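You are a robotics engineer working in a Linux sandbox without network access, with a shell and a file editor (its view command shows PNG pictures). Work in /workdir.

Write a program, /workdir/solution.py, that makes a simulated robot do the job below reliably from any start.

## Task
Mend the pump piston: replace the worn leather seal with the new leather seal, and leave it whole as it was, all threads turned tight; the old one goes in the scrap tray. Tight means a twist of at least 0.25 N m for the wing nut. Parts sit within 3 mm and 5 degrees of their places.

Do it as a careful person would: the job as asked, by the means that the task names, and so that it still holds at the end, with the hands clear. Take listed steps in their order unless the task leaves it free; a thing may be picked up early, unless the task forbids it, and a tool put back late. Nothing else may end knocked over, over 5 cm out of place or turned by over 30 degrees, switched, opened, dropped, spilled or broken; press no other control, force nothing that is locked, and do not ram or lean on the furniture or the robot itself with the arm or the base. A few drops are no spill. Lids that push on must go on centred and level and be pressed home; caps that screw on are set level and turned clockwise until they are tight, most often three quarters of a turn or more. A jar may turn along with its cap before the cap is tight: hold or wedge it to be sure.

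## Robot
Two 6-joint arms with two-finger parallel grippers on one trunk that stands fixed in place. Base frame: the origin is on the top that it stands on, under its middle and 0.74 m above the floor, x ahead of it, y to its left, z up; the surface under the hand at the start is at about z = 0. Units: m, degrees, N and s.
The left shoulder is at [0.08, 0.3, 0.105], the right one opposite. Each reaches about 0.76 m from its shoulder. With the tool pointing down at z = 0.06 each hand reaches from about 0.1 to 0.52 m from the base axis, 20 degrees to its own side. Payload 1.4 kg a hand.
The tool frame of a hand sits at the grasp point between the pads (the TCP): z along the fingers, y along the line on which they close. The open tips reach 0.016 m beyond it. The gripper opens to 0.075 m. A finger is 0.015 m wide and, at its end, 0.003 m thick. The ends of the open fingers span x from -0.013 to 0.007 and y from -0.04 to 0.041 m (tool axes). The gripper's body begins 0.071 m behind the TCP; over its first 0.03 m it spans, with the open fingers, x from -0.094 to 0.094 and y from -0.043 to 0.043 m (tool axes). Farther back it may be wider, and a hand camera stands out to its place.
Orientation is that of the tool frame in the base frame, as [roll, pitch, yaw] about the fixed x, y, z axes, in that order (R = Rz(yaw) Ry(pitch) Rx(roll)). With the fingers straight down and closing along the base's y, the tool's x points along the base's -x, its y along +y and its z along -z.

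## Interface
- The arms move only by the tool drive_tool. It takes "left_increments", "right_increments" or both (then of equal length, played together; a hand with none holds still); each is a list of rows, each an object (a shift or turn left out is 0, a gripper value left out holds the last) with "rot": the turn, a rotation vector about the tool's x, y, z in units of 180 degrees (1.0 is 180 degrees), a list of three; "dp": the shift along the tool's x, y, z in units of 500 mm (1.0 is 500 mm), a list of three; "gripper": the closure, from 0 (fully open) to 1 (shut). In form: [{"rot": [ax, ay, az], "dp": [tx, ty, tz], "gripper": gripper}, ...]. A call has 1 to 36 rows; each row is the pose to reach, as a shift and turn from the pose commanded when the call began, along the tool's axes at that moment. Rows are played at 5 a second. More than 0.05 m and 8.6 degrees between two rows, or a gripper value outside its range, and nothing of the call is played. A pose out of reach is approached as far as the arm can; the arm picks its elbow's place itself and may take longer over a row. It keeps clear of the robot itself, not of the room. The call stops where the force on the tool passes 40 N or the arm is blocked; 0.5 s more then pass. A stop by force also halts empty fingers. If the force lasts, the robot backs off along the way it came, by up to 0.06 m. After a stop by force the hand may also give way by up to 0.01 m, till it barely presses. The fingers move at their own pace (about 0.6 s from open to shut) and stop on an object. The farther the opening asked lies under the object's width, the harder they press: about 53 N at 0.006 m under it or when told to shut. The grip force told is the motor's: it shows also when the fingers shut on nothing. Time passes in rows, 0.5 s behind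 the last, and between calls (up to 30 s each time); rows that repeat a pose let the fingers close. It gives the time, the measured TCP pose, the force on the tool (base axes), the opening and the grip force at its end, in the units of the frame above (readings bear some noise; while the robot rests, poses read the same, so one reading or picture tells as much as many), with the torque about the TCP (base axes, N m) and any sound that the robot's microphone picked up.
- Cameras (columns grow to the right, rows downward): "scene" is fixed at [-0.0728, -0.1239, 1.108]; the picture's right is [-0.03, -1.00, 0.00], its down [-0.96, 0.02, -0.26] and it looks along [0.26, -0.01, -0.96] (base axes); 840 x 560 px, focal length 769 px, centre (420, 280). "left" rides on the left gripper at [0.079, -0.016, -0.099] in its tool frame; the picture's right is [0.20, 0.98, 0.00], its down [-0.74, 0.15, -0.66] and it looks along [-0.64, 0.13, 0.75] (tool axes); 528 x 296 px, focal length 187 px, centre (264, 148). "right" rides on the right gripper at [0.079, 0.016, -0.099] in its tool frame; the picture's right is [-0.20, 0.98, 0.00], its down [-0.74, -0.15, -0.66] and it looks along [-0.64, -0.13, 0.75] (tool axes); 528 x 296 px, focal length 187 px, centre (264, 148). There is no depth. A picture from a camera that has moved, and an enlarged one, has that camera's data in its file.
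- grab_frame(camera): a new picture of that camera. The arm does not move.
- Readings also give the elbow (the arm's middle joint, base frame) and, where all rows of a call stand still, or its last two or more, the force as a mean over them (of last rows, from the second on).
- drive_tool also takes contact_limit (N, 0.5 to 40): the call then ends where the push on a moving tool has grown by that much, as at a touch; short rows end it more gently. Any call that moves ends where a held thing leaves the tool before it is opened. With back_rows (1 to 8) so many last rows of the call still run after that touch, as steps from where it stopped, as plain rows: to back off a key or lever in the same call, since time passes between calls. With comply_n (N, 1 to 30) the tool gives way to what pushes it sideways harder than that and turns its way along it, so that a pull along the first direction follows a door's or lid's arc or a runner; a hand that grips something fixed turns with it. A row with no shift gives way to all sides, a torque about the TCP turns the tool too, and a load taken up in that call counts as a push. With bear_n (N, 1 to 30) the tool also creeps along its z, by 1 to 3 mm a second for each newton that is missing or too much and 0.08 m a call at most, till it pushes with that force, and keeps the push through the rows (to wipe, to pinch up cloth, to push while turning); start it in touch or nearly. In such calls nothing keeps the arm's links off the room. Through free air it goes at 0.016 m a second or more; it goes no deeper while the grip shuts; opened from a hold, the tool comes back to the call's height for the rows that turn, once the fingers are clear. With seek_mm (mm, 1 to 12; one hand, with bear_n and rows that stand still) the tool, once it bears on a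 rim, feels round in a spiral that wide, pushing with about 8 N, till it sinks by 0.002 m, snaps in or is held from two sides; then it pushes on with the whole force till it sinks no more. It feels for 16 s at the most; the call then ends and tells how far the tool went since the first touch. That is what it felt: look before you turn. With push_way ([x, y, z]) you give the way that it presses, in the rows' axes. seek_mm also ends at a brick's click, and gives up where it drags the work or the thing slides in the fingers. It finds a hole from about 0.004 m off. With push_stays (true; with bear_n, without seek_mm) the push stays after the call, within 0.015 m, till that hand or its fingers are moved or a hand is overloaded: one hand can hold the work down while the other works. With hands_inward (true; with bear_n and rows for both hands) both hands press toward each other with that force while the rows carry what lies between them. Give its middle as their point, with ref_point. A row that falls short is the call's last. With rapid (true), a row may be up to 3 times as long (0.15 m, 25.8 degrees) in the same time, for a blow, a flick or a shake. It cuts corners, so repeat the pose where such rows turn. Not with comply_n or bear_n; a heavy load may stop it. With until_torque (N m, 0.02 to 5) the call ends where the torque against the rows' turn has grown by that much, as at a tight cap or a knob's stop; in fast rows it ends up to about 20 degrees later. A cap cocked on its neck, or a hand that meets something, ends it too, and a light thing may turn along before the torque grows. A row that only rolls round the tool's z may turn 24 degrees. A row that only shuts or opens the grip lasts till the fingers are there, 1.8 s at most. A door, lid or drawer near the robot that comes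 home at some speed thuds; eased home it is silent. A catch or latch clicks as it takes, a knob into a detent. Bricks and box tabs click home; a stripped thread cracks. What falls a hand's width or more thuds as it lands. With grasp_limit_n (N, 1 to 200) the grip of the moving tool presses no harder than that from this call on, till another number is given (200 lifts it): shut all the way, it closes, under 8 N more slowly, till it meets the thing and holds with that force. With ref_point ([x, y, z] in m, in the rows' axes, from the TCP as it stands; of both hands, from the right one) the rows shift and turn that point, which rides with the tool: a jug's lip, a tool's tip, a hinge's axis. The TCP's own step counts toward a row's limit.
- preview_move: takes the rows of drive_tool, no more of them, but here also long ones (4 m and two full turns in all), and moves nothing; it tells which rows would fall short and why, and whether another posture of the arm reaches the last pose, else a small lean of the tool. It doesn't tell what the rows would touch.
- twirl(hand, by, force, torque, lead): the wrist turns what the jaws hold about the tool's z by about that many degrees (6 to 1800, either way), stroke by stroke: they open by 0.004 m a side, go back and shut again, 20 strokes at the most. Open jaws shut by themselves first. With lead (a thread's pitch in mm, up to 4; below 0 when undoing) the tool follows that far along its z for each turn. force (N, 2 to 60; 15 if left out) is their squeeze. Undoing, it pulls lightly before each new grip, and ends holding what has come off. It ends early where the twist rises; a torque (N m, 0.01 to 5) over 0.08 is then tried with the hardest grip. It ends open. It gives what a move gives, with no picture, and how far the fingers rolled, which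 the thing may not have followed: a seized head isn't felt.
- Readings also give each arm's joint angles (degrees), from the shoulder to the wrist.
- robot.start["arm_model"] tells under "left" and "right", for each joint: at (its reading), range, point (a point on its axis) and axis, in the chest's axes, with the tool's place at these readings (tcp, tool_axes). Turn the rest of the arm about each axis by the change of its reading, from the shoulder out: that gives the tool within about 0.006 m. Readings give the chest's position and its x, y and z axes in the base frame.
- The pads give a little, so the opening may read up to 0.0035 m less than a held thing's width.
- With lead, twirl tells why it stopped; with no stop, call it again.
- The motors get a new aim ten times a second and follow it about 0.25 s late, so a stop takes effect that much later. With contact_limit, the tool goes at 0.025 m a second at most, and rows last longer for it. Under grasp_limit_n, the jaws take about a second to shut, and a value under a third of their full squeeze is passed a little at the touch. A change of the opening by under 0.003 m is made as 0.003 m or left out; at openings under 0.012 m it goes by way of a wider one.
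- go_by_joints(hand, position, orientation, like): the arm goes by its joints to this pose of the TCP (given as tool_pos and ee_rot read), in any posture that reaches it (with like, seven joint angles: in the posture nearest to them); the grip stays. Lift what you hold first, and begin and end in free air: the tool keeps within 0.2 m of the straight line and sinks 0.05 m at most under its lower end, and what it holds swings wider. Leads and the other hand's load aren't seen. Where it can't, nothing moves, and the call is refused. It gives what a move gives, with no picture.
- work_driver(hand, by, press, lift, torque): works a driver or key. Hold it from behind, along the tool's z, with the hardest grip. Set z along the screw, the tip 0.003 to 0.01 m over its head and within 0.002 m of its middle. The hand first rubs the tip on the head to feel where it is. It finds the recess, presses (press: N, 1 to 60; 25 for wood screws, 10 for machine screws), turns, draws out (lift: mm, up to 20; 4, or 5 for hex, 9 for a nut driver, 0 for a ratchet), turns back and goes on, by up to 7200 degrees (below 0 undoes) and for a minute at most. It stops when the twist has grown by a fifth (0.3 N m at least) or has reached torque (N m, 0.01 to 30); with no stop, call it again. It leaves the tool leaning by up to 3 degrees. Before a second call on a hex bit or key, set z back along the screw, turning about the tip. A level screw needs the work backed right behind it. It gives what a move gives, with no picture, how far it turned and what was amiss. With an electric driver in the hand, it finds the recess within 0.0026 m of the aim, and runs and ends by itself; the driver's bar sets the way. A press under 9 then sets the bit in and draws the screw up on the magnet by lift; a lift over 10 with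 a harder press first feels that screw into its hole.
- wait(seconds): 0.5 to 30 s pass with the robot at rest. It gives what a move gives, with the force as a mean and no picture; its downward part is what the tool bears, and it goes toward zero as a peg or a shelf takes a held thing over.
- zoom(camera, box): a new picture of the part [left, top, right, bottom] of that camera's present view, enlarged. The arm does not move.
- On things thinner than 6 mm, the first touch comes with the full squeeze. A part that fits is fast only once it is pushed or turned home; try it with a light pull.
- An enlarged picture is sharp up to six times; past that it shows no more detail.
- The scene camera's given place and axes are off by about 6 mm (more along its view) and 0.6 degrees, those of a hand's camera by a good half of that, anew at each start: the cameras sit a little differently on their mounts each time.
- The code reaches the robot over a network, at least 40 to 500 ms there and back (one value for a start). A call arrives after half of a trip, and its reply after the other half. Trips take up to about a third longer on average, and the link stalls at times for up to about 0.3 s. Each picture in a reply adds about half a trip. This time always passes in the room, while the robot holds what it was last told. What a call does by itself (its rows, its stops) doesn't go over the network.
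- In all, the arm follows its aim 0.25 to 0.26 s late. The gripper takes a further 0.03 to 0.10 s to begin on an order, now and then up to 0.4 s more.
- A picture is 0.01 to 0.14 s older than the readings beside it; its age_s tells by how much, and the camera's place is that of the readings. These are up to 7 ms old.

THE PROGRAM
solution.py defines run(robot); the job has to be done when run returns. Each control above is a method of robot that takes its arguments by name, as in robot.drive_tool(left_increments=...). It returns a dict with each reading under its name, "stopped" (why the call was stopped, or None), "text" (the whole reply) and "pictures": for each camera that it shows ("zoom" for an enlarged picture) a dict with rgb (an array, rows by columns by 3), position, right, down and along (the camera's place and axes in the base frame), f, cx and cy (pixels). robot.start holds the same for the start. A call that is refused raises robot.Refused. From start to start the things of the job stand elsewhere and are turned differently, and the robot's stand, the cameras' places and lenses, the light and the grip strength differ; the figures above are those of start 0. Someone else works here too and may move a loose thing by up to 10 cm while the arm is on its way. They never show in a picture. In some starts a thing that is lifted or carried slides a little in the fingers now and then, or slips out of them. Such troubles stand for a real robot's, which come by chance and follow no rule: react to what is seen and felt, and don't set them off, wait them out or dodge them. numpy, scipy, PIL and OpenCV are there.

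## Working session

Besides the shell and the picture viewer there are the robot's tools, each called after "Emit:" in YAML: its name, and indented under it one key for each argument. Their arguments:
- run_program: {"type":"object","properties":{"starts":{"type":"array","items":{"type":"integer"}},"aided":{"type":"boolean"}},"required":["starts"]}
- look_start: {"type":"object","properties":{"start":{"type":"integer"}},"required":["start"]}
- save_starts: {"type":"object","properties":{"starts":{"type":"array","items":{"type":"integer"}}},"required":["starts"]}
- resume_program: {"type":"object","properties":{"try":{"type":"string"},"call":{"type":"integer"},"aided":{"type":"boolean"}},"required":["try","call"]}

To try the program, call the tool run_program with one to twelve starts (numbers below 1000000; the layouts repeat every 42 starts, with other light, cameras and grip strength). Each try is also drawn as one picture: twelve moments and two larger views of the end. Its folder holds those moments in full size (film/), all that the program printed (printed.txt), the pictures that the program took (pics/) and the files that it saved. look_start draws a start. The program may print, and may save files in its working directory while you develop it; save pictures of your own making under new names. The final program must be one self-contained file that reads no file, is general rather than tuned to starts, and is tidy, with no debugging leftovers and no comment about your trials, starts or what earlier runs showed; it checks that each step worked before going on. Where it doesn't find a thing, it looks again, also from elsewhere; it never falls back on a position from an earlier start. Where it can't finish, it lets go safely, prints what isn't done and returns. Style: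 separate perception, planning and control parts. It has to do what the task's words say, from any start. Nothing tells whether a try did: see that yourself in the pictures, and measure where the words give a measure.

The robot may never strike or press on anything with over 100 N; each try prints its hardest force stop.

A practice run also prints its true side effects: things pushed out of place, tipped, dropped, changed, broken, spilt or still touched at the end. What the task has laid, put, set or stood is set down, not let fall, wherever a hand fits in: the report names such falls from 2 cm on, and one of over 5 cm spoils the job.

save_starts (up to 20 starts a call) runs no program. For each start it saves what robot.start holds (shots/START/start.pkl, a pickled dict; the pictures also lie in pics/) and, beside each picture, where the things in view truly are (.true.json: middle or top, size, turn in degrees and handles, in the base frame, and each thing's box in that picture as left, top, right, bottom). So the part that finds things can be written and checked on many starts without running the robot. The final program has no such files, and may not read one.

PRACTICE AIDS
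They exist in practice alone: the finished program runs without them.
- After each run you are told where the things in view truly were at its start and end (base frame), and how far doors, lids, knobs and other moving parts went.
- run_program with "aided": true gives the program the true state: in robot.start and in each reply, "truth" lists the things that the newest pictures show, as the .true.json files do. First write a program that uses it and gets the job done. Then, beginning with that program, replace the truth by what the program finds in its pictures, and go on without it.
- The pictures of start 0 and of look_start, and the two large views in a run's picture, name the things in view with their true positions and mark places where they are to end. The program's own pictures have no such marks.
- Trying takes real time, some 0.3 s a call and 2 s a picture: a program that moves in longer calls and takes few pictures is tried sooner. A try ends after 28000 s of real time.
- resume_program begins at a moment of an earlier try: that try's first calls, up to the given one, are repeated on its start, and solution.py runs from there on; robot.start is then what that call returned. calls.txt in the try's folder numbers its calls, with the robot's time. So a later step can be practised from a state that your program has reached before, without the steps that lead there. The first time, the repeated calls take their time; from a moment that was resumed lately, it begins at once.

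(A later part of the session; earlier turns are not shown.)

```bash
cd /workdir && cat src/50_view.py src/55_finding.py
```

```text
# ======================================================================== perception

class View:
    """A picture, with the pose that its camera is taken to have."""

    def __init__(self, picture, pose=None):
        self.rgb = np.ascontiguousarray(picture["rgb"])
        self.size = np.array(self.rgb.shape[1::-1])
        self.focal = float(picture["f"])
        self.centre = np.array([picture["cx"], picture["cy"]], float)
        axes = np.column_stack([picture["right"], picture["down"], picture["along"]])
        self.pose = frame(nearest_rotation(axes), picture["position"]) if pose is None else pose
        self.smooth = cv2.GaussianBlur(self.rgb.astype(np.float32), (0, 0), 0.7)

    @property
    def eye(self):
        return self.pose[:3, 3]

    def project(self, points):
        """Pixel coordinates; what lies behind the camera lands far outside the picture."""
        local = apply(inverse(self.pose), points)
        pixels = self.centre + self.focal * local[..., :2] / np.maximum(local[..., 2:], MM)
        return np.where(local[..., 2:] > MM, np.clip(pixels, -1e4, 1e4), -1e4)

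    def ray(self, pixel):
        return unit(self.pose[:3, :3] @ np.r_[(pixel - self.centre) / self.focal, 1.0])

    def inside(self, pixels, margin=3):
        return ((pixels > margin) & (pixels < self.size - margin)).all(-1)

    def sample(self, pixels):
        grid = (pixels - 0.5).astype(np.float32)
        return cv2.remap(self.smooth, grid[..., 0], grid[..., 1], cv2.INTER_LINEAR,
                         borderMode=cv2.BORDER_REPLICATE)

    def normals(self, points, tangents):
        way = unit(self.project(points + 0.1 * MM * tangents) - self.project(points))
        return np.c_[-way[:, 1], way[:, 0]]

    @cached_property
    def edge_maps(self):
        """For twelve directions, how well each pixel shows an edge that faces that way."""
        blurred = cv2.GaussianBlur(self.smooth, (0, 0), 1.0)
        dx, dy = cv2.Sobel(blurred, -1, 1, 0) / 8, cv2.Sobel(blurred, -1, 0, 1) / 8
        slopes = [np.minimum(np.linalg.norm(dx * np.cos(angle) + dy * np.sin(angle), axis=2), 6)
                  for angle in np.arange(12, dtype=np.float32) * np.float32(np.pi / 12)]
        return [slopes[i] - 0.7 * slopes[(i + 6) % 12] for i in range(12)]

    @cached_property
    def tints(self):
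        """Each pixel's red-green, blue-green and brightness, as logarithms against the table's."""
        red, green, blue = np.moveaxis(np.log(self.smooth + 4), 2, 0)
        tints = np.dstack([red - green, blue - green, (red + green + blue) / 3])
        table = (tints[..., 0] < 0.03) & (tints[..., 0] + tints[..., 1] < -0.18)
        return tints - (np.median(tints[table], axis=0) if table.any() else 0.0)

    def likeness(self, colour, points):
        """From 0 to 1, how much each point shows a colour; unknown ones get a middling value."""
        pixels = self.project(points)
        inside = self.inside(pixels, 0)
        columns, rows = np.moveaxis(np.where(inside[..., None], pixels, 0).astype(int), -1, 0)
        apart = np.square((self.tints - colour.tint) / colour.spread).sum(2)
        return np.where(inside, 1 / (1 + (apart[rows, columns] / 4) ** 2), 0.3)

    def nearest_edges(self, pixels, normals, scale):
        """The offset along each normal to the likeliest edge near by, and its contrast."""
        steps = np.arange(-2 * scale - 3, 2 * scale + 3.01, 0.5)
        line = pixels[:, None] + normals[:, None] * steps[:, None]
        tangents = np.c_[normals[:, 1], -normals[:, 0]][:, None]
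        profile = sum(self.sample(line + tangents * aside) for aside in (-1.5, 0, 1.5)) / 3
        pairs = profile[:, 1:] + profile[:, :-1]
        slope = np.linalg.norm(pairs[:, 2:] - pairs[:, :-2], axis=2) / 2
        before, middle, after = slope[:, :-2], slope[:, 1:-1], slope[:, 2:]
        offsets = steps[2:-3] + 0.25
        merit = np.sqrt(np.minimum(middle, 25)) * np.exp(-0.5 * (offsets / scale) ** 2)
        merit *= (middle >= before) & (middle > after)
        best = np.arange(len(pixels)), merit.argmax(1)
        bend = np.minimum(before[best] - 2 * middle[best] + after[best], -1e-6)
        fine = 0.5 * np.clip(0.5 * (before[best] - after[best]) / bend, -1, 1)
        return offsets[best[1]] + fine, middle[best] * (merit[best] > 0)


class Camera:
    """One of the robot's cameras. Each view gets the pose that the caller takes it to have."""

    def __init__(self, robot, name):
        self.robot, self.name = robot, name
        self.whole = View(robot.start["pictures"][name])

    def picture(self, pose, points=None):
        """A new view, enlarged onto some points where they are given."""
        if points is None:
            return View(self.robot.grab_frame(camera=self.name)["pictures"][self.name], pose)
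        size = self.whole.size
        pixels = np.clip(self.whole.project(apply(self.whole.pose @ inverse(pose), points)), 0, size)
        half = size / 2 * np.clip((np.ptp(pixels, axis=0) / size).max(), 1 / 4, 1)
        middle = np.clip((pixels.min(0) + pixels.max(0)) / 2, half, size - half)
        corners = [int(round(edge)) for edge in (*(middle - half), *(middle + half))]
        picture = self.robot.zoom(camera=self.name, box=corners)["pictures"]["zoom"]
        return View(picture, pose)


@dataclass
class Match:
    pose: np.ndarray
    support: float
    seen: float


def edges_in_sight(view, shape, pose, cover):
    """The outline's points and tangents that should show, and what share of it they are."""
    points, tangents = shape.outline(apply(inverse(pose), view.eye))
    points, tangents = apply(pose, points), tangents @ pose[:3, :3].T
    seen = view.inside(view.project(points)) & ~cover.hides(points, view.eye)
    return points[seen], tangents[seen], float(seen.mean())


def slide(view, shape, pose, cover, reach):
    """Slides the outline over the picture by up to reach pixels; gives the best score and shift."""
    points, tangents = shape.outline(apply(inverse(pose), view.eye))
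    points, tangents = apply(pose, points), tangents @ pose[:3, :3].T
    normals = view.normals(points, tangents)
    facing = np.round(np.arctan2(normals[:, 1], normals[:, 0]) / (np.pi / 12)).astype(int) % 12
    scores = np.zeros((2 * reach + 1, 2 * reach + 1), np.float32)
    seen = ~cover.hides(points, view.eye)
    for corner, index in zip(np.floor(view.project(points[seen])).astype(int) - reach, facing[seen]):
        (left, top), (right, bottom) = np.clip([corner, corner + 2 * reach + 1], 0, view.size)
        if right > left and bottom > top:
            x, y = left - corner[0], top - corner[1]
            patch = view.edge_maps[index][top:bottom, left:right]
            scores[y:y + bottom - top, x:x + right - left] += patch
    row, column = np.unravel_index(scores.argmax(), scores.shape)
    return float(scores.max()), np.array([column, row]) - reach


def align(view, shape, pose, spread, cover, scales=(5, 3.5, 2.5, 2, 1.5, 1.2, 1.2)):
    """Draws the outline onto the picture's edges. spread is how far the pose may well be off."""
    start, stiffness = pose, 1 / np.square(spread)
    support = seen = 0.0
    for scale in scales:
        points, tangents, seen = edges_in_sight(view, shape, pose, cover)
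        if len(points) < 12:
            return Match(pose, 0.0, seen)
        pixels, normals = view.project(points), view.normals(points, tangents)
        offsets, contrast = view.nearest_edges(pixels, normals, scale)
        trust = np.minimum(contrast / 10, 1) * (contrast > 2)
        local = apply(inverse(pose), points)
        for _ in range(4):
            points = apply(pose, local)
            misses = offsets - ((view.project(points) - pixels) * normals).sum(1)
            weights = trust / (1 + (misses / (0.4 * scale)) ** 2)
            ahead = apply(inverse(view.pose), points)
            pull = np.c_[normals, -(normals * ahead[:, :2]).sum(1) / ahead[:, 2]]
            pull = pull * view.focal / ahead[:, 2:] @ view.pose[:3, :3].T
            jacobian = np.c_[pull, np.cross(points - pose[:3, 3], pull)]
            pose = displaced(pose, np.linalg.solve(
                jacobian.T * weights @ jacobian + np.diag(stiffness),
                jacobian.T * weights @ misses - stiffness * difference(pose, start)))
        support = float(np.mean(np.clip(contrast / 3 - 1, 0, 1) * np.exp(-(misses / 0.8) ** 4)))
    return Match(pose, support, seen)


def match(view, shape, guesses, spread, cover=Shape(), reach=15 * MM, swing=False):
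    """Fits a shape near the best of some guessed poses. With swing, the guesses are off because
    the camera points another way than it is taken to; else the thing itself stands elsewhere."""
    tried = []
    for pose in guesses:
        middle = apply(pose, shape.outline(apply(inverse(pose), view.eye))[0].mean(0))
        sight, pixel = middle - view.eye, view.project(middle)
        pixels = int(min(reach * view.focal / np.linalg.norm(sight), 150)) + 1
        score, shift = slide(view, shape, pose, cover, pixels)
        ray = view.ray(pixel + shift)
        if swing:
            pose = frame(turn_between(sight, ray), view.eye) @ shifted(pose, -view.eye)
        elif abs(ray[2]) > 0.1:
            pose = shifted(pose, ray * sight[2] / ray[2] - sight)
        tried.append((score, pose))
    tried.sort(key=lambda entry: -entry[0])
    return max((align(view, shape, pose, spread, cover) for _, pose in tried[:3]),
               key=lambda found: found.support)


def colour_score(view, thing, rotation, positions):
    """How well a thing's colours, and the table around it, show at each of some positions."""
    shares = [view.likeness(colour, positions[:, None] + points @ rotation.T).mean(1)
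              for colour, points in thing.probes]
    return np.prod(shares, axis=0) ** (1 / len(shares))


def sweep(view, thing, centre, radius, count=3):
    """The likeliest poses of a thing on the table around centre, by colour, with their scores."""
    steps = np.arange(-radius, radius + MM, thing.grid)
    spots = np.array(list(itertools.product(steps, steps, [0.0]))) + centre
    spots = spots[(np.linalg.norm(spots - centre, axis=1) <= radius) & (spots[:, 0] > 0.03)]
    spots = spots[view.inside(view.project(spots), -60)]
    if not len(spots):
        return []
    yaws = np.arange(-thing.symmetry / 2, thing.symmetry / 2 - DEG, 10 * DEG) if thing.symmetry else [0.0]
    scores = np.array([colour_score(view, thing, turn_z(yaw), spots) for yaw in yaws])
    found = []
    for _ in range(count):
        yaw, spot = np.unravel_index(scores.argmax(), scores.shape)
        found.append((float(scores.max()), frame(turn_z(yaws[yaw]), spots[spot])))
        scores[:, np.linalg.norm(spots - spots[spot], axis=1) < 5 * thing.grid] = 0
    return found


ON_TABLE = np.r_[20 * MM, 20 * MM, 3 * MM, 0.5 * DEG, 0.5 * DEG, 15 * DEG]


def spread_of(thing, spread):
    """Keeps a round thing from turning about its own axis in a fit."""
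    return spread if thing.symmetry else np.r_[spread[:5], 0.01 * DEG]


def turned(pose, angles):
    return [pose @ frame(turn_z(angle * DEG)) for angle in angles]


def around(pose, half, low, high):
    """The corners of an upright box around a pose, given in mm."""
    return pose[:3, 3] + lattice((-half, half), (-half, half), (low, high))


def candidates(view, thing, centre, radius, cover=Shape()):
    """Places on the table where a thing's colours show, with its shape fitted there, best first."""
    found = []
    for colour, guess in sweep(view, thing, centre, radius):
        if colour > thing.least_colour:
            fit = match(view, thing.shape, turned(guess, (-20, -10, -5, 0, 5, 10, 20) if thing.symmetry else [0]),
                        spread_of(thing, ON_TABLE), cover, reach=2.5 * thing.grid)
            colour = colour_score(view, thing, fit.pose[:3, :3], fit.pose[None, :3, 3])[0]
            found.append((colour * fit.support * min(1.0, 1.3 * fit.seen), fit))
    return sorted(found, key=lambda entry: -entry[0])


def sight_fingers(view, tool, gap):
    """The true pose of the tool, from its fingertips in a hand's view."""
    sight = unit(tool[:3, 3] - view.eye)
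    guesses = [shifted(tool, sight * depth * MM) for depth in range(-12, 13, 4)]
    return match(view, finger_edges(gap), guesses, np.r_[[5 * MM] * 3, [0.01 * DEG] * 3], reach=12 * MM)


def sight_piston(view, shape, expected, cover, rough):
    """The piston in a hand's view. With rough, the arm's own errors are still unknown."""
    if not rough:
        return match(view, shape, [expected], np.r_[[4 * MM] * 3, [0.6 * DEG] * 3], cover, 12 * MM, swing=True)
    sight = unit(expected[:3, 3] - view.eye)
    guesses = [pose for depth in (-30, -15, 0, 15, 30)
               for pose in turned(shifted(expected, sight * depth * MM), (-8, -4, 0, 4, 8))]
    return match(view, shape, guesses, np.r_[[20 * MM] * 3, [5 * DEG] * 3], cover, 55 * MM, swing=True)


def sight_on_rod(view, part, foot, heights, yaws, cover):
    """A part on the rod, whose foot is given, near one of some heights and headings."""
    guesses = [frame(turn_z(yaw), foot + UP * height) for height in heights for yaw in yaws]
    spread = np.r_[0.7 * MM, 0.7 * MM, 4 * MM, 1 * DEG, 1 * DEG, 10 * DEG]
    return match(view, part.shape, guesses, spread_of(part, spread), cover, reach=1 * MM)


def sight_held(view, part, expected, tool, cover):
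    """A part in the fingers, which may have slid or swivelled there."""
    pivot = apply(tool, PAD)
    spread = spread_of(part, np.r_[[4 * MM] * 3, [4 * DEG] * 3])
    fit = match(view, part.shape, [expected], spread, cover, reach=5 * MM)
    if fit.support > part.least_support + 0.1:
        return fit
    guesses = [frame(turn(tool[:3, 1] * swivel * DEG), pivot - UP * drop * MM) @ shifted(expected, -pivot)
               for swivel in range(-30, 31, 10) for drop in (-4, 0, 4, 8)]
    return max(fit, match(view, part.shape, guesses, spread, cover, reach=10 * MM), key=lambda m: m.support)
```

```bash
cd /workdir && cat src/60_planning.py src/70_control.py
```

```text
# ======================================================================== planning

JOINT_MARGIN = 2.5 * DEG
LINK_RADIUS = 40 * MM
LIFT_OFF = 8 * MM
HOVER = 55 * MM
NUT_PITCH = 10 * DEG
PITCHES = np.array([0, 8, 15, 22, 29, 35]) * DEG


class Bench:
    """What is known to stand where."""

    def __init__(self):
        self.poses = {}
        self.lost = set()
        self.views = []

    def rod(self, height=0.0):
        return self.poses[PISTON][:3, 3] + UP * height

    def height_of(self, part):
        return self.poses[part][2, 3] - self.rod()[2]

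    def stack(self):
        """The parts that are on the rod, from the lowest up."""
        parts = [thing for thing, pose in self.poses.items() if isinstance(thing, Part)
                 and np.linalg.norm((pose[:3, 3] - self.rod())[:2]) < 10 * MM]
        return sorted(parts, key=self.height_of)

    def is_seated(self, part):
        return part in self.stack() and abs(self.height_of(part) - part.seat) < 2 * MM

    def is_in_tray(self, part):
        if part not in self.poses:
            return False
        place = apply(inverse(self.poses[TRAY]), self.poses[part][:3, 3])
        return bool((np.abs(place) < np.array([32, 42, 18]) * MM).all())

    def piston_shape(self, without=()):
        """The piston with the parts that are on it, in its own frame."""
        origin = inverse(self.poses[PISTON])
        return Group([PISTON.shape, *((part.shape, origin @ self.poses[part])
                                      for part in self.stack() if part not in without)])

    def stand(self, thing, pose):
        """Notes a thing as standing upright."""
        self.poses[thing] = frame(turn_z(heading(pose[:3, 0])), pose[:3, 3])

    def shape(self, without=()):
        return Group([(thing.shape, pose) for thing, pose in self.poses.items() if thing not in without])

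    def is_bare(self, spot, radius):
        """Whether some view has shown nothing but table around a spot."""
        points = spot + rounds((0, 0), (radius / MM / 2, 0), (radius / MM, 0))
        return any(np.percentile(view.likeness(GREEN, points), 5) > 0.35 for view in self.views)


def arm_shape(arm):
    """An arm as it stands now."""
    _, points, _ = arm.chain.walk(arm.joints)
    links = [(Tube(0, 50, -40, np.linalg.norm(end - start) / MM + 40),
              frame(turn_between(UP, end - start), start)) for start, end in zip(points[1:3], points[2:4])]
    return Group([*links, *((Block(corners), arm.pose) for corners in hand_blocks(OPEN))])


def fixtures(arms):
    """The camera's post and the arms' feet."""
    return Group([Tube(0, 60, 0, 400),
                  *((Tube(0, 60, 0, 150), frame(None, arm.chain.base * [1, 1, 0])) for arm in arms)])


def clearance(arm, path, obstacles, gap, load=None):
    """For each set of joint angles, how far the arm and its load stay from the obstacles."""
    points = hand_points(round(gap, 2))
    points = points if load is None else np.vstack([points, load])
    shares = np.linspace(0, 1, 6)[:, None]
    hands, links = [], []
    for joints in path:
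        pivots = arm.chain.walk(joints + arm.model.errors[:6])[1]
        hands.append(apply(arm.model.pose(joints), points))
        links.append(np.vstack([pivots[2] + (pivots[1] - pivots[2]) * shares / 2,
                                pivots[2] + (pivots[3] - pivots[2]) * shares]))
    near_hand = obstacles.distance(np.vstack(hands)).reshape(len(path), -1).min(1)
    near_links = obstacles.distance(np.vstack(links)).reshape(len(path), -1).min(1)
    return np.minimum(near_hand, near_links - LINK_RADIUS)


def ease(arm, poses, obstacles, gap, margin=4 * MM):
    """How easily the tool takes all of some poses: 1 at best, below 0 where it cannot."""
    path = [arm.model.joints(pose) for pose in poses]
    room = min(map(arm.chain.room, path)) - JOINT_MARGIN
    if room < 0:
        return -1.0
    spare = clearance(arm, path, obstacles, gap).min() - margin
    return min(room / (8 * DEG), spare / (20 * MM), 1.0)


def bearing(arm, position):
    return heading(position - arm.chain.base)


def tool_at(position, yaw, grip):
    return frame(turn_z(yaw), position) @ inverse(grip)


@dataclass
class Station:
    """A place where a part is taken or left, with the way straight up from it that has to be free.
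    yaws are the only headings allowed, if the part is not round."""

    position: np.ndarray
    rise: float
    obstacles: Shape
    yaws: list = None


def best_yaw(arm, part, grip, station):
    """The easiest heading of the hand at a station, as (merit, yaw)."""
    ahead = bearing(arm, station.position)
    options = []
    for yaw in station.yaws or ahead + np.arange(-90, 91, 15) * DEG:
        poses = [tool_at(station.position + UP * height, yaw, grip) for height in (0, station.rise)]
        merit = ease(arm, poses, station.obstacles, part.opening)
        options.append((merit * (1 - 0.2 * abs(wrap(yaw - ahead))) if merit > 0 else merit, yaw))
    return max(options)


def plan_carry(arm, part, source, goal, pitches=PITCHES):
    """The fingers' lean that serves best at both ends of a carry, as (merit, pitch)."""
    options = [(-1.0, 0.0)]
    for pitch in pitches:
        merit = min(best_yaw(arm, part, grip_of(part, pitch), station)[0] for station in (source, goal))
        options.append((merit * (1 - 1.2 * pitch) if merit > 0 else merit, pitch))
    return max(options)


def leaned(arm, pose, pivot, angle):
    """A pose tipped about a pivot, so that the fingers point farther out from the arm's base."""
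    rotation = turn(np.cross(along(bearing(arm, pivot)), UP) * angle)
    return frame(rotation, pivot) @ shifted(pose, -pivot)


def turning_pose(arm, position, yaw, grip):
    """The tool's pose on the nut, leaning out just as far as the wrist's range demands."""
    upright = pose = tool_at(position, yaw, grip)
    lean = 0.0
    for _ in range(4):
        joints = arm.model.joints(pose)
        excess = 5 * DEG if joints is None else joints[3] - arm.chain.limits[3, 1] + JOINT_MARGIN
        lean = np.clip(lean + excess / 1.1, 0, 14 * DEG)
        pose = leaned(arm, upright, position + UP * WING_TIPS, lean)
    return pose


def strain_at_nut(arm, rod):
    """How far the hand has to lean for half turns of the nut; infinite where it cannot make them."""
    grip = grip_of(NUT, NUT_PITCH)
    poses = [turning_pose(arm, rod + UP * ROD_TOP, bearing(arm, rod) + swing, grip)
             for swing in np.linspace(-90, 90, 7) * DEG]
    if min(arm.chain.room(arm.model.joints(pose)) for pose in poses) < JOINT_MARGIN / 2:
        return np.inf
    return max(angle_between((pose @ grip)[:3, 2], UP) for pose in poses)


def viewpoint(arm, target, aside, distance, obstacles, margin=25 * MM):
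    """The steepest safe pose from which the hand's camera sees a target clear of the fingers."""
    rotation = turn_z(bearing(arm, target) + aside) @ DOWNWARD
    sight = unit([-0.38, -arm.mount[1, 3] / distance, 1.0]) * distance
    upright = frame(rotation, target - rotation @ (arm.mount[:3, 3] + sight))
    for lean in np.arange(0, 50, 5) * DEG:
        pose = leaned(arm, upright, target, lean)
        if pose[2, 3] > 50 * MM and ease(arm, [pose], obstacles, OPEN, margin) > 0:
            return pose
    return None


def joint_line(start, end):
    """Steps of joint angles from start to end, at a pace that suits a row each."""
    longest = np.abs((end - start) * [1.3, 1.3, 1.1, 1, 1, 1]).max()
    return list(np.linspace(start, end, int(np.ceil(longest / (7 * DEG))) + 1)[1:])


def plan_transit(arm, goal, obstacles, gap, load=None):
    """A path of joint angles to the goal's, raised at the shoulder no more than it takes."""
    start = arm.joints
    obstacles = Group([obstacles, box((-2000, 2000), (-2000, 2000), (-500, 0))])
    ends = clearance(arm, [start, goal], obstacles, gap, load)
    wanted = 25 * MM if len(arm.model.sightings) < 3 else 14 * MM
    lifts = sorted(itertools.product((0, 5, 10, 17, 26, 38), repeat=2), key=sum)
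    best = (-np.inf, None)
    for first, last in lifts:
        corners = [start, start - np.eye(6)[1] * first * DEG, goal - np.eye(6)[1] * last * DEG, goal]
        path = [row for a, b in zip(corners, corners[1:]) for row in joint_line(a, b)] or [goal]
        tips = np.array([arm.model.pose(joints)[:3, 3] for joints in [start, *path]])
        allowed = [end - 2 * MM + 0.15 * np.linalg.norm(tips[1:] - tip, axis=1)
                   for end, tip in zip(ends, tips[[0, -1]])]
        spare = (clearance(arm, path, obstacles, gap, load) - np.minimum(np.minimum(*allowed), wanted)).min()
        if spare >= 0:
            return path
        best = max(best, (spare, path), key=lambda option: option[0])
    return best[1] if best[0] > -wanted / 2 else None


def parking_spots(bench, arm, part):
    """Bare places near the rod where a part can wait, the handiest first."""
    steps = np.arange(-0.26, 0.261, 0.02)
    spots = np.array(list(itertools.product(steps, steps, [0.0]))) + bench.rod() * [1, 1, 0]
    spots = spots[bench.shape(without=[part]).distance(spots + UP * 8 * MM) > part.radius + 40 * MM]
    out = np.linalg.norm((spots - arm.chain.base)[:, :2], axis=1)
    cost = np.linalg.norm(spots - bench.rod(), axis=1) + 1.5 * np.maximum(np.abs(out - 0.31) - 0.05, 0)
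    return (spot for spot in spots[np.argsort(cost)] if bench.is_bare(spot, part.radius + 20 * MM))


def tray_stations(bench, arm, obstacles):
    """Places on the tray's floor for the worn seal, from the middle toward the arm."""
    tray = bench.poses[TRAY]
    walls = Group([obstacles, (TRAY_WALLS, tray)])
    toward = np.clip(tray[:3, :3].T @ -along(bearing(arm, tray[:3, 3])) * 25, [-10, -18, 0], [10, 18, 0]) * MM
    return [Station(apply(tray, toward * share + UP * TRAY_FLOOR), 40 * MM, walls) for share in (0, 0.5, 1)]


# ======================================================================== control

class Setback(Exception):
    """A step did not work out."""


def by_way(way):
    """Indexes a table that has a row for each way of turning and a column for each joint."""
    return (way > 0).astype(int), np.arange(6)


class Arm:
    """One arm. Its joints are soft and stick, so commands lead the motion by the friction."""

    FRICTION = np.array([[0.4, 1.15, 1.2, 1.15, 1.15, 1.0], [0.4, 0.85, 0.85, 1.15, 1.15, 1.0]]) * DEG
    FINE_JOINTS = [1, 3, 4]

    def __init__(self, robot, side):
        self.robot, self.side = robot, side
        self.chain = Chain(robot.start, side)
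        self.model = Calibration(self.chain)
        self.readings = robot.start
        self.camera = Camera(robot, side)
        self.mount = inverse(self.read_pose()) @ self.camera.whole.pose
        self.command = None
        self.lead = self.FRICTION.copy()
        self.breakaway = np.full((2, 6), 1.7 * DEG)
        self.part = self.grip = None

    def reading(self, name):
        return self.readings[f"{self.side}_{name}"]

    def read_pose(self):
        rotation = Rotation.from_euler("xyz", self.reading("ee_rot"), degrees=True).as_matrix()
        return frame(rotation, self.reading("tool_pos"))

    @property
    def joints(self):
        joints = self.chain.joints(self.read_pose())
        return np.radians(self.reading("joint angles"))[Chain.JOINTS] if joints is None else joints

    @property
    def pose(self):
        return self.model.pose(self.joints)

    @property
    def gap(self):
        return self.reading("finger_gap")

    def solve(self, pose):
        joints = self.model.joints(pose)
        if self.chain.room(joints) < 0:
            raise Setback(f"a pose is out of the {self.side} arm's reach")
        return joints

    def within_range(self, joints):
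        return np.clip(joints, self.chain.limits[:, 0] + 0.8 * DEG, self.chain.limits[:, 1] - 0.8 * DEG)

    def relax(self):
        """Aims the arm at where it stands: it stops pressing, and its aim is known."""
        joints = self.within_range(self.joints)
        pose = self.chain.pose(joints)
        angles = Rotation.from_matrix(pose[:3, :3]).as_euler("xyz", degrees=True)
        self.readings = self.robot.go_by_joints(hand=self.side, position=pose[:3, 3].tolist(),
                                                orientation=angles.tolist())
        self.command = joints

    def rows_between(self, start, end, rapid):
        """Joint angles from start to end, in as few rows as the robot accepts."""
        change = difference(self.chain.pose(end), self.chain.pose(start)) / (3 if rapid else 1)
        size = max(np.linalg.norm(change[:3]) / (45 * MM), np.linalg.norm(change[3:]) / (8.3 * DEG))
        return list(np.linspace(start, end, int(size) + 2)[1:])

    def play(self, aims, gap=None, **options):
        """Commands joint angles row by row. Gives the reason if the robot stopped short."""
        if self.command is None:
            self.relax()
        aims = [self.command, *map(self.within_range, aims)]
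        aims = [row for start, end in zip(aims, aims[1:])
                for row in self.rows_between(start, end, options.get("rapid"))]
        closure = {} if gap is None else {"gripper": float(np.clip(1 - gap / OPEN, 0, 1))}
        for first in range(0, len(aims), 36):
            origin, rotation, rows = inverse(self.chain.pose(self.command)), np.zeros(3), []
            for self.command in aims[first:first + 36]:
                step = origin @ self.chain.pose(self.command)
                rotation = rotvec_near(step[:3, :3], rotation)
                rows.append({"dp": (step[:3, 3] / 0.5).tolist(), "rot": (rotation / np.pi).tolist(), **closure})
            self.readings = self.robot.drive_tool(**{f"{self.side}_increments": rows}, **options)
            stopped = self.readings["stopped"]
            if stopped or "out of reach" in self.readings["text"]:
                self.command = None
                return stopped or "out of reach"
        return None

    def glide(self, path, free=True, **options):
        """Follows a path of joint angles. A move through free air also teaches the friction."""
        anchor, way, run, aims = self.joints, np.zeros(6), np.zeros(6), []
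        for joints in path:
            step = np.where(np.abs(joints - anchor) > 0.2 * DEG, joints - anchor, 0.0)
            run = np.where(step * run < 0, step, run + step)
            anchor, way = anchor + step, np.sign(run)
            aims.append(joints + way * self.lead[by_way(way)])
        stopped = self.play([*aims, aims[-1], path[-1]], **options)
        if free and not stopped:
            shortfall = (path[-1] - self.joints) * way * (np.abs(run) > 1.5 * DEG)
            self.lead[by_way(way)] += 0.4 * shortfall
            self.lead = np.clip(self.lead, 0.4 * self.FRICTION, 1.6 * self.FRICTION)
        return stopped

    def straight(self, pose, step=12 * MM):
        """The joint angles along a straight line to a pose."""
        start = self.pose
        change = difference(pose, start)
        count = int(max(np.linalg.norm(change[:3]) / step, np.linalg.norm(change[3:]) / (5 * DEG))) + 1
        return [self.solve(displaced(start, change * (i + 1) / count)) for i in range(count)]

    def trim(self, point, target, tolerance):
        """Nudges a point of the tool frame onto a target, by pulses that just unstick the joints."""
        fine = self.FINE_JOINTS
        for _ in range(8):
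            before, pose = self.joints, self.pose
            miss = target - apply(pose, point)
            if np.linalg.norm(miss * [1, 1, 0.5]) < tolerance:
                return True
            jacobian = self.chain.jacobian(before + self.model.errors[:6])
            levers = (jacobian[:3].T + np.cross(jacobian[3:].T, pose[:3, :3] @ point))[fine]
            need = np.zeros(6)
            need[fine] = np.linalg.solve(levers.T, miss)
            need[fine] *= np.linalg.norm(levers * need[fine, None] * [1, 1, 0.5], axis=1) > tolerance / 2
            need = np.clip(need, -0.8 * DEG, 0.8 * DEG)
            way = np.sign(need)
            side = by_way(way)
            if self.play([before + way * self.breakaway[side] + 1.5 * need, before + need / 2]):
                return False
            shortfall = (need - (self.joints - before)) * way
            self.breakaway[side] = np.clip(self.breakaway[side] + 1.3 * shortfall, 0.9 * DEG, 3 * DEG)
        return False

    def sink(self, depth):
        """Goes down, or up, by the shoulder alone; the other joints stay stuck and so hold the aim."""
        start = self.joints
        rate = self.chain.jacobian(start)[2, 1]
        return self.glide(np.linspace(start, start - np.eye(6)[1] * depth / rate, 3)[1:], free=False)

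    def set_gap(self, gap, **options):
        """Opens or shuts the fingers, while the arm stays where it is and stops pressing."""
        return self.play([self.joints] * 2, gap=gap, **options)

    def shut(self, squeeze):
        """Closes the fingers and waits until they press with about that force."""
        stopped = self.play([self.joints] * 5, gap=0.0, grasp_limit_n=squeeze)
        for _ in range(4):
            if stopped or self.reading("grasp_force") > 0.5 * squeeze:
                break
            stopped = self.play([self.command], gap=0.0)
        return stopped

    @property
    def load_pose(self):
        return self.pose @ self.grip

    def load_points(self):
        """Points around the held part, in the tool frame."""
        if self.part is None:
            return None
        radius = self.part.radius / MM
        return apply(self.grip, rounds((radius, 0), (radius / 2, 0), (radius, 15)))

    def cover(self):
        """What of the hand and its load stands in its camera's way."""
        load = [(self.part.shape, self.load_pose)] if self.part else []
        return Group([(fingers_shape(self.gap), self.pose), *load])

    def picture(self, points=None):
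        """A view from the hand's camera, enlarged onto some points if they are given."""
        return self.camera.picture(self.pose @ self.mount, points)
```

```bash
cd /workdir && cat src/80_skills.py
```

```text
# ======================================================================== skills

class Hand:
    """What one arm can do at the bench, with its camera to guide it."""

    STOWED = np.array([80, -28, 105, 74, 90, 0]) * DEG
    CALIBRATION_VIEWS = [(0, 270), (45, 250), (85, 220), (-85, 220), (-45, 240), (0, 220),
                         (25, 290), (-25, 290), (65, 200), (-65, 200)]

    def __init__(self, arm, other, bench):
        self.arm, self.other, self.bench = arm, other, bench
        self.stowed = self.knows_fingers = False

    # ---- moving

    def obstacles(self, without=()):
        return Group([self.bench.shape(without), fixtures([self.arm, self.other]), arm_shape(self.other)])

    def check(self, stopped):
        """Raises a setback if a move was cut short or the held part is gone."""
        arm = self.arm
        if arm.part and not self.holds(arm.part):
            part, self.bench.poses[arm.part] = arm.part, arm.load_pose
            arm.part = None
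            self.bench.lost.add(part)
            raise Setback(f"the {part.name} left the fingers")
        if stopped:
            raise Setback(f"the {arm.side} arm stopped: {stopped}")

    def holds(self, part):
        return -7 * MM < self.arm.gap - part.width < 3 * MM and self.arm.reading("grasp_force") > 3

    def travel(self, goal, gap=OPEN):
        """Goes around whatever is in the way to a pose, or to a set of joint angles."""
        arm = self.arm
        goal = arm.solve(goal) if goal.ndim == 2 else goal
        path = plan_transit(arm, goal, self.obstacles(), arm.gap if arm.part else gap, arm.load_points())
        if path is None:
            raise Setback(f"the {arm.side} arm finds no free way")
        self.stowed = False
        self.check(arm.glide(path, gap=None if arm.part else gap))

    def slide(self, pose, step=12 * MM, free=False):
        self.check(self.arm.glide(self.arm.straight(pose, step), free))

    def stow(self):
        """Draws the arm in above everything on the bench and swings it out to its side."""
        arm = self.arm
        if self.stowed:
            return
        folded = np.r_[arm.joints[0], self.STOWED[1:]]
        aside = np.r_[self.STOWED[0] * np.sign(arm.chain.base[1] * arm.chain.axes[0, 2]), self.STOWED[1:]]
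        if arm.model.sightings:
            self.travel(aside)
        else:
            raised = arm.joints - np.eye(6)[1] * 15 * DEG
            corners = [arm.joints, raised, folded, aside]
            self.check(arm.glide([row for a, b in zip(corners, corners[1:]) for row in joint_line(a, b)]))
        self.stowed = True

    def retreat(self):
        """Gets the hand out of whatever it was doing: empty fingers open, a held part goes up."""
        arm = self.arm
        arm.relax()
        if arm.part is None:
            arm.set_gap(min(arm.gap + 25 * MM, OPEN))
            self.slide(self.backed_off(arm.pose))
        elif np.linalg.norm((arm.load_pose[:3, 3] - self.bench.rod())[:2]) < 10 * MM:
            self.slide(shifted(arm.pose, UP * max(ROD_TOP + LIFT_OFF - arm.load_pose[2, 3], 0)))

    def view_from_above(self, target, distance, asides=(0, 30, -30, 60, -60)):
        for aside in asides:
            pose = viewpoint(self.arm, target, aside * DEG, distance, self.obstacles())
            if pose is not None:
                self.travel(pose)
                return True
        return False

    # ---- looking

    def calibrate(self):
        """Learns the arm's errors from views of the piston with the wrist turned in many ways."""
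        arm = self.arm
        for aside, distance in self.CALIBRATION_VIEWS:
            if len(arm.model.sightings) >= 6 and self.knows_fingers:
                break
            if not self.view_from_above(self.bench.rod(60 * MM), distance * MM, [aside]):
                continue
            rough = len(arm.model.sightings) < 3
            view = arm.picture() if rough or not self.knows_fingers else self.piston_picture()
            if not self.knows_fingers:
                fingers = sight_fingers(view, arm.pose, arm.gap)
                if fingers.support < 0.75:
                    continue
                arm.mount, self.knows_fingers = inverse(fingers.pose) @ view.pose, True
                view.pose = arm.pose @ arm.mount
            self.see_rod(view, rough=rough)
        if len(arm.model.sightings) < 3:
            raise Setback(f"the {arm.side} hand cannot make out the piston")

    def piston_picture(self):
        return self.arm.picture(apply(self.bench.poses[PISTON], lattice((-55, 55), (-75, 75), (0, 150))))

    def see_rod(self, view, without=(), rough=False):
        """Where the rod's foot is for this arm as it stands, or None. Good views teach the arm."""
        arm, piston = self.arm, self.bench.poses[PISTON]
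        fit = sight_piston(view, self.bench.piston_shape(without), piston, arm.cover(), rough)
        if fit.support < 0.5:
            return None
        top = frame(None, UP * ROD_TOP)
        seen = inverse(arm.pose) @ fit.pose @ top
        if fit.seen > 0.7 and not any(np.abs(arm.joints - known).max() < 3 * DEG for known, *_ in arm.model.sightings):
            arm.model.learn(arm.joints, seen, piston @ top)
            view.pose = arm.pose @ arm.mount
        return (arm.pose @ seen)[:3, 3] - UP * ROD_TOP

    def see_on_rod(self, part, heights, yaws=(0.0,)):
        """The rod's foot and the pose of a part on the rod, which is None if it does not show."""
        view = self.piston_picture()
        foot = self.see_rod(view, without=[part])
        if foot is None:
            raise Setback("the piston does not show")
        below = (self.bench.piston_shape(without=[part]), shifted(self.bench.poses[PISTON], foot - self.bench.rod()))
        fit = sight_on_rod(view, part, foot, heights, yaws, Group([self.arm.cover(), below]))
        if fit.support < part.least_support:
            return foot, None
        self.bench.stand(part, shifted(fit.pose, self.bench.rod(fit.pose[2, 3] - foot[2]) - fit.pose[:3, 3]))
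        return foot, fit.pose

    def see_held(self, view=None):
        """Measures how the part lies in the fingers. Tells whether it showed."""
        arm = self.arm
        view = view or arm.picture(around(arm.load_pose, 40, -10, 30))
        fingers = Group([(fingers_shape(arm.gap), arm.pose)])
        fit = sight_held(view, arm.part, arm.load_pose, arm.pose, fingers)
        if fit.support > arm.part.least_support:
            arm.grip = inverse(arm.pose) @ fit.pose
        return fit.support > arm.part.least_support

    def see_rod_and_held(self):
        """The rod's foot, from a view that also shows how the part lies in the fingers."""
        view = self.piston_picture()
        foot = self.see_rod(view)
        if foot is None or not (self.see_held(view) or self.see_held()):
            raise Setback(f"the rod and the {self.arm.part.name} do not both show")
        return foot

    def see_on_table(self, thing):
        """Looks for a thing where it should be, then all around. Tells whether it showed."""
        arm, expected = self.arm, self.bench.poses[thing]
        cover = Group([arm.cover(), self.bench.shape(without=[thing, LEAFLET, TRAY])])
        frames = [(None, 0.16)] if thing is TRAY else [(around(expected, 50, 0, 30), 0.03), (None, 0.16)]
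        for points, radius in frames:
            found = candidates(arm.picture(points), thing, expected[:3, 3] * [1, 1, 0], radius, cover)
            if found and found[0][0] > 0.3:
                self.bench.stand(thing, found[0][1].pose)
                return True
        return False

    # ---- taking and leaving

    def station_of(self, part):
        """Where a part is to be taken from."""
        pose = self.bench.poses[part]
        yaws = [heading(pose[:3, 0]) + half for half in (0, np.pi)] if part.symmetry else None
        if part in self.bench.stack():
            return self.rod_station(part, self.bench.height_of(part))
        return Station(pose[:3, 3], 30 * MM, self.obstacles(without=[part]), yaws)

    def rod_station(self, part, height):
        return Station(self.bench.rod(height), max(ROD_TOP - height, 0) + LIFT_OFF,
                       self.obstacles(without=[part, PISTON, *self.bench.stack()]))

    def heading_at(self, part, grip, station):
        merit, yaw = best_yaw(self.arm, part, grip, station)
        if merit < 0:
            raise Setback(f"the {self.arm.side} hand has no room for the {part.name}")
        return yaw

    def backed_off(self, pose):
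        """A pose behind another along the fingers, as far back as the arm reaches."""
        poses = [shifted(pose, -pose[:3, 2] * back) for back in np.linspace(HOVER, 0, 12)]
        return next((p for p in poses if self.arm.chain.room(self.arm.model.joints(p)) > JOINT_MARGIN), pose)

    def close_on(self, part, position, yaw, grip):
        """Goes in along the fingers, and grips a part that stands at a position."""
        arm = self.arm
        target = tool_at(position, yaw, grip)
        self.slide(shifted(target, UP * 2 * MM), free=True)
        arm.trim(grip[:3, 3], position, 0.9 * MM)
        stopped = arm.shut(part.squeeze)
        if stopped or not self.holds(part):
            arm.set_gap(part.opening)
            self.slide(self.backed_off(target))
            self.bench.lost.add(part)
            raise Setback(f"the fingers missed the {part.name}")
        grip = inverse(arm.pose) @ frame(turn_z(yaw), position)
        arm.part, arm.grip = part, shifted(grip, [0, -grip[1, 3], 0])
        del self.bench.poses[part]

    def take(self, part, pitch):
        """Takes a part off the rod or off the table, and lifts it clear."""
        grip = grip_of(part, pitch)
        for _ in range(4):
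            station = self.station_of(part)
            yaw = self.heading_at(part, grip, station)
            self.travel(self.backed_off(tool_at(station.position, yaw, grip)), part.opening)
            if part in self.bench.stack():
                break
            if not self.see_on_table(part):
                self.bench.lost.add(part)
                raise Setback(f"the {part.name} is not where it was")
            before, station = station, self.station_of(part)
            if part.symmetry:
                yaw += wrap(station.yaws[0] - yaw, np.pi)
            if np.linalg.norm(station.position - before.position) < 12 * MM:
                break
        self.close_on(part, station.position, yaw, grip)
        self.slide(shifted(self.arm.pose, UP * station.rise))

    def let_go(self):
        arm = self.arm
        part, arm.part = arm.part, None
        self.bench.stand(part, arm.load_pose)
        self.check(arm.set_gap(part.opening))
        self.slide(self.backed_off(arm.pose))

    def set_down(self, station):
        """Stands the held part on the table or on the tray's floor."""
        arm, part = self.arm, self.arm.part
        yaw = self.heading_at(part, arm.grip, station)
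        self.travel(tool_at(station.position + UP * station.rise, yaw, arm.grip))
        self.see_held()
        self.slide(tool_at(station.position - UP * 2.5 * MM, yaw, arm.grip), step=8 * MM)
        if arm.load_pose[2, 3] - station.position[2] > 9 * MM:
            self.slide(shifted(arm.pose, UP * station.rise))
            raise Setback(f"something is in the way of the {part.name}")
        self.let_go()

    # ---- the rod

    def line_up(self, yaw):
        """Brings the held part's hole just over the rod's end. Gives the rod's foot."""
        arm = self.arm
        for _ in range(6):
            foot = self.see_rod_and_held()
            target = foot + UP * (ROD_TOP + 3 * MM)
            miss, tilt = target - arm.load_pose[:3, 3], angle_between(arm.load_pose[:3, 2], UP)
            if np.linalg.norm(miss[:2]) < 0.5 * MM and abs(miss[2]) < 2 * MM and tilt < 2 * DEG:
                break
            if np.linalg.norm(miss) > 3 * MM or tilt > 1.5 * DEG:
                self.slide(tool_at(target + UP * MM, yaw, arm.grip), free=True)
            arm.trim(arm.grip[:3, 3], target, 0.35 * MM)
        return foot

    def start_on_rod(self, yaw, depth):
        """Gets the held part's hole onto the rod's end, by some depth. Gives the rod's foot."""
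        arm, part = self.arm, self.arm.part
        self.travel(tool_at(self.bench.rod(ROD_TOP + LIFT_OFF), yaw, arm.grip))
        for _ in range(4):
            foot = self.line_up(yaw)
            self.check(arm.sink(arm.load_pose[2, 3] - foot[2] - ROD_TOP + depth + 2 * MM))
            foot = self.see_rod_and_held()
            offset = arm.load_pose[:3, 3] - foot
            if offset[2] < ROD_TOP - 2 * MM and np.linalg.norm(offset[:2]) < 2 * MM:
                return foot
            self.slide(shifted(arm.pose, UP * LIFT_OFF))
        raise Setback(f"the {part.name} does not go onto the rod")

    def put_on_rod(self):
        """Slides the held part down the rod to its seat, and sees that it lies there."""
        arm, part = self.arm, self.arm.part
        yaw = self.heading_at(part, arm.grip, self.rod_station(part, part.seat))
        foot = self.start_on_rod(yaw, 5 * MM)
        self.slide(tool_at(foot + UP * (part.seat - 2.5 * MM), yaw, arm.grip), step=6 * MM)
        self.let_go()
        foot, pose = self.see_on_rod(part, part.seat + np.array([0, 4, 8]) * MM)
        if pose is None or abs(pose[2, 3] - foot[2] - part.seat) > 2 * MM:
            self.bench.lost.add(part)
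            raise Setback(f"the {part.name} is not on its seat")
```

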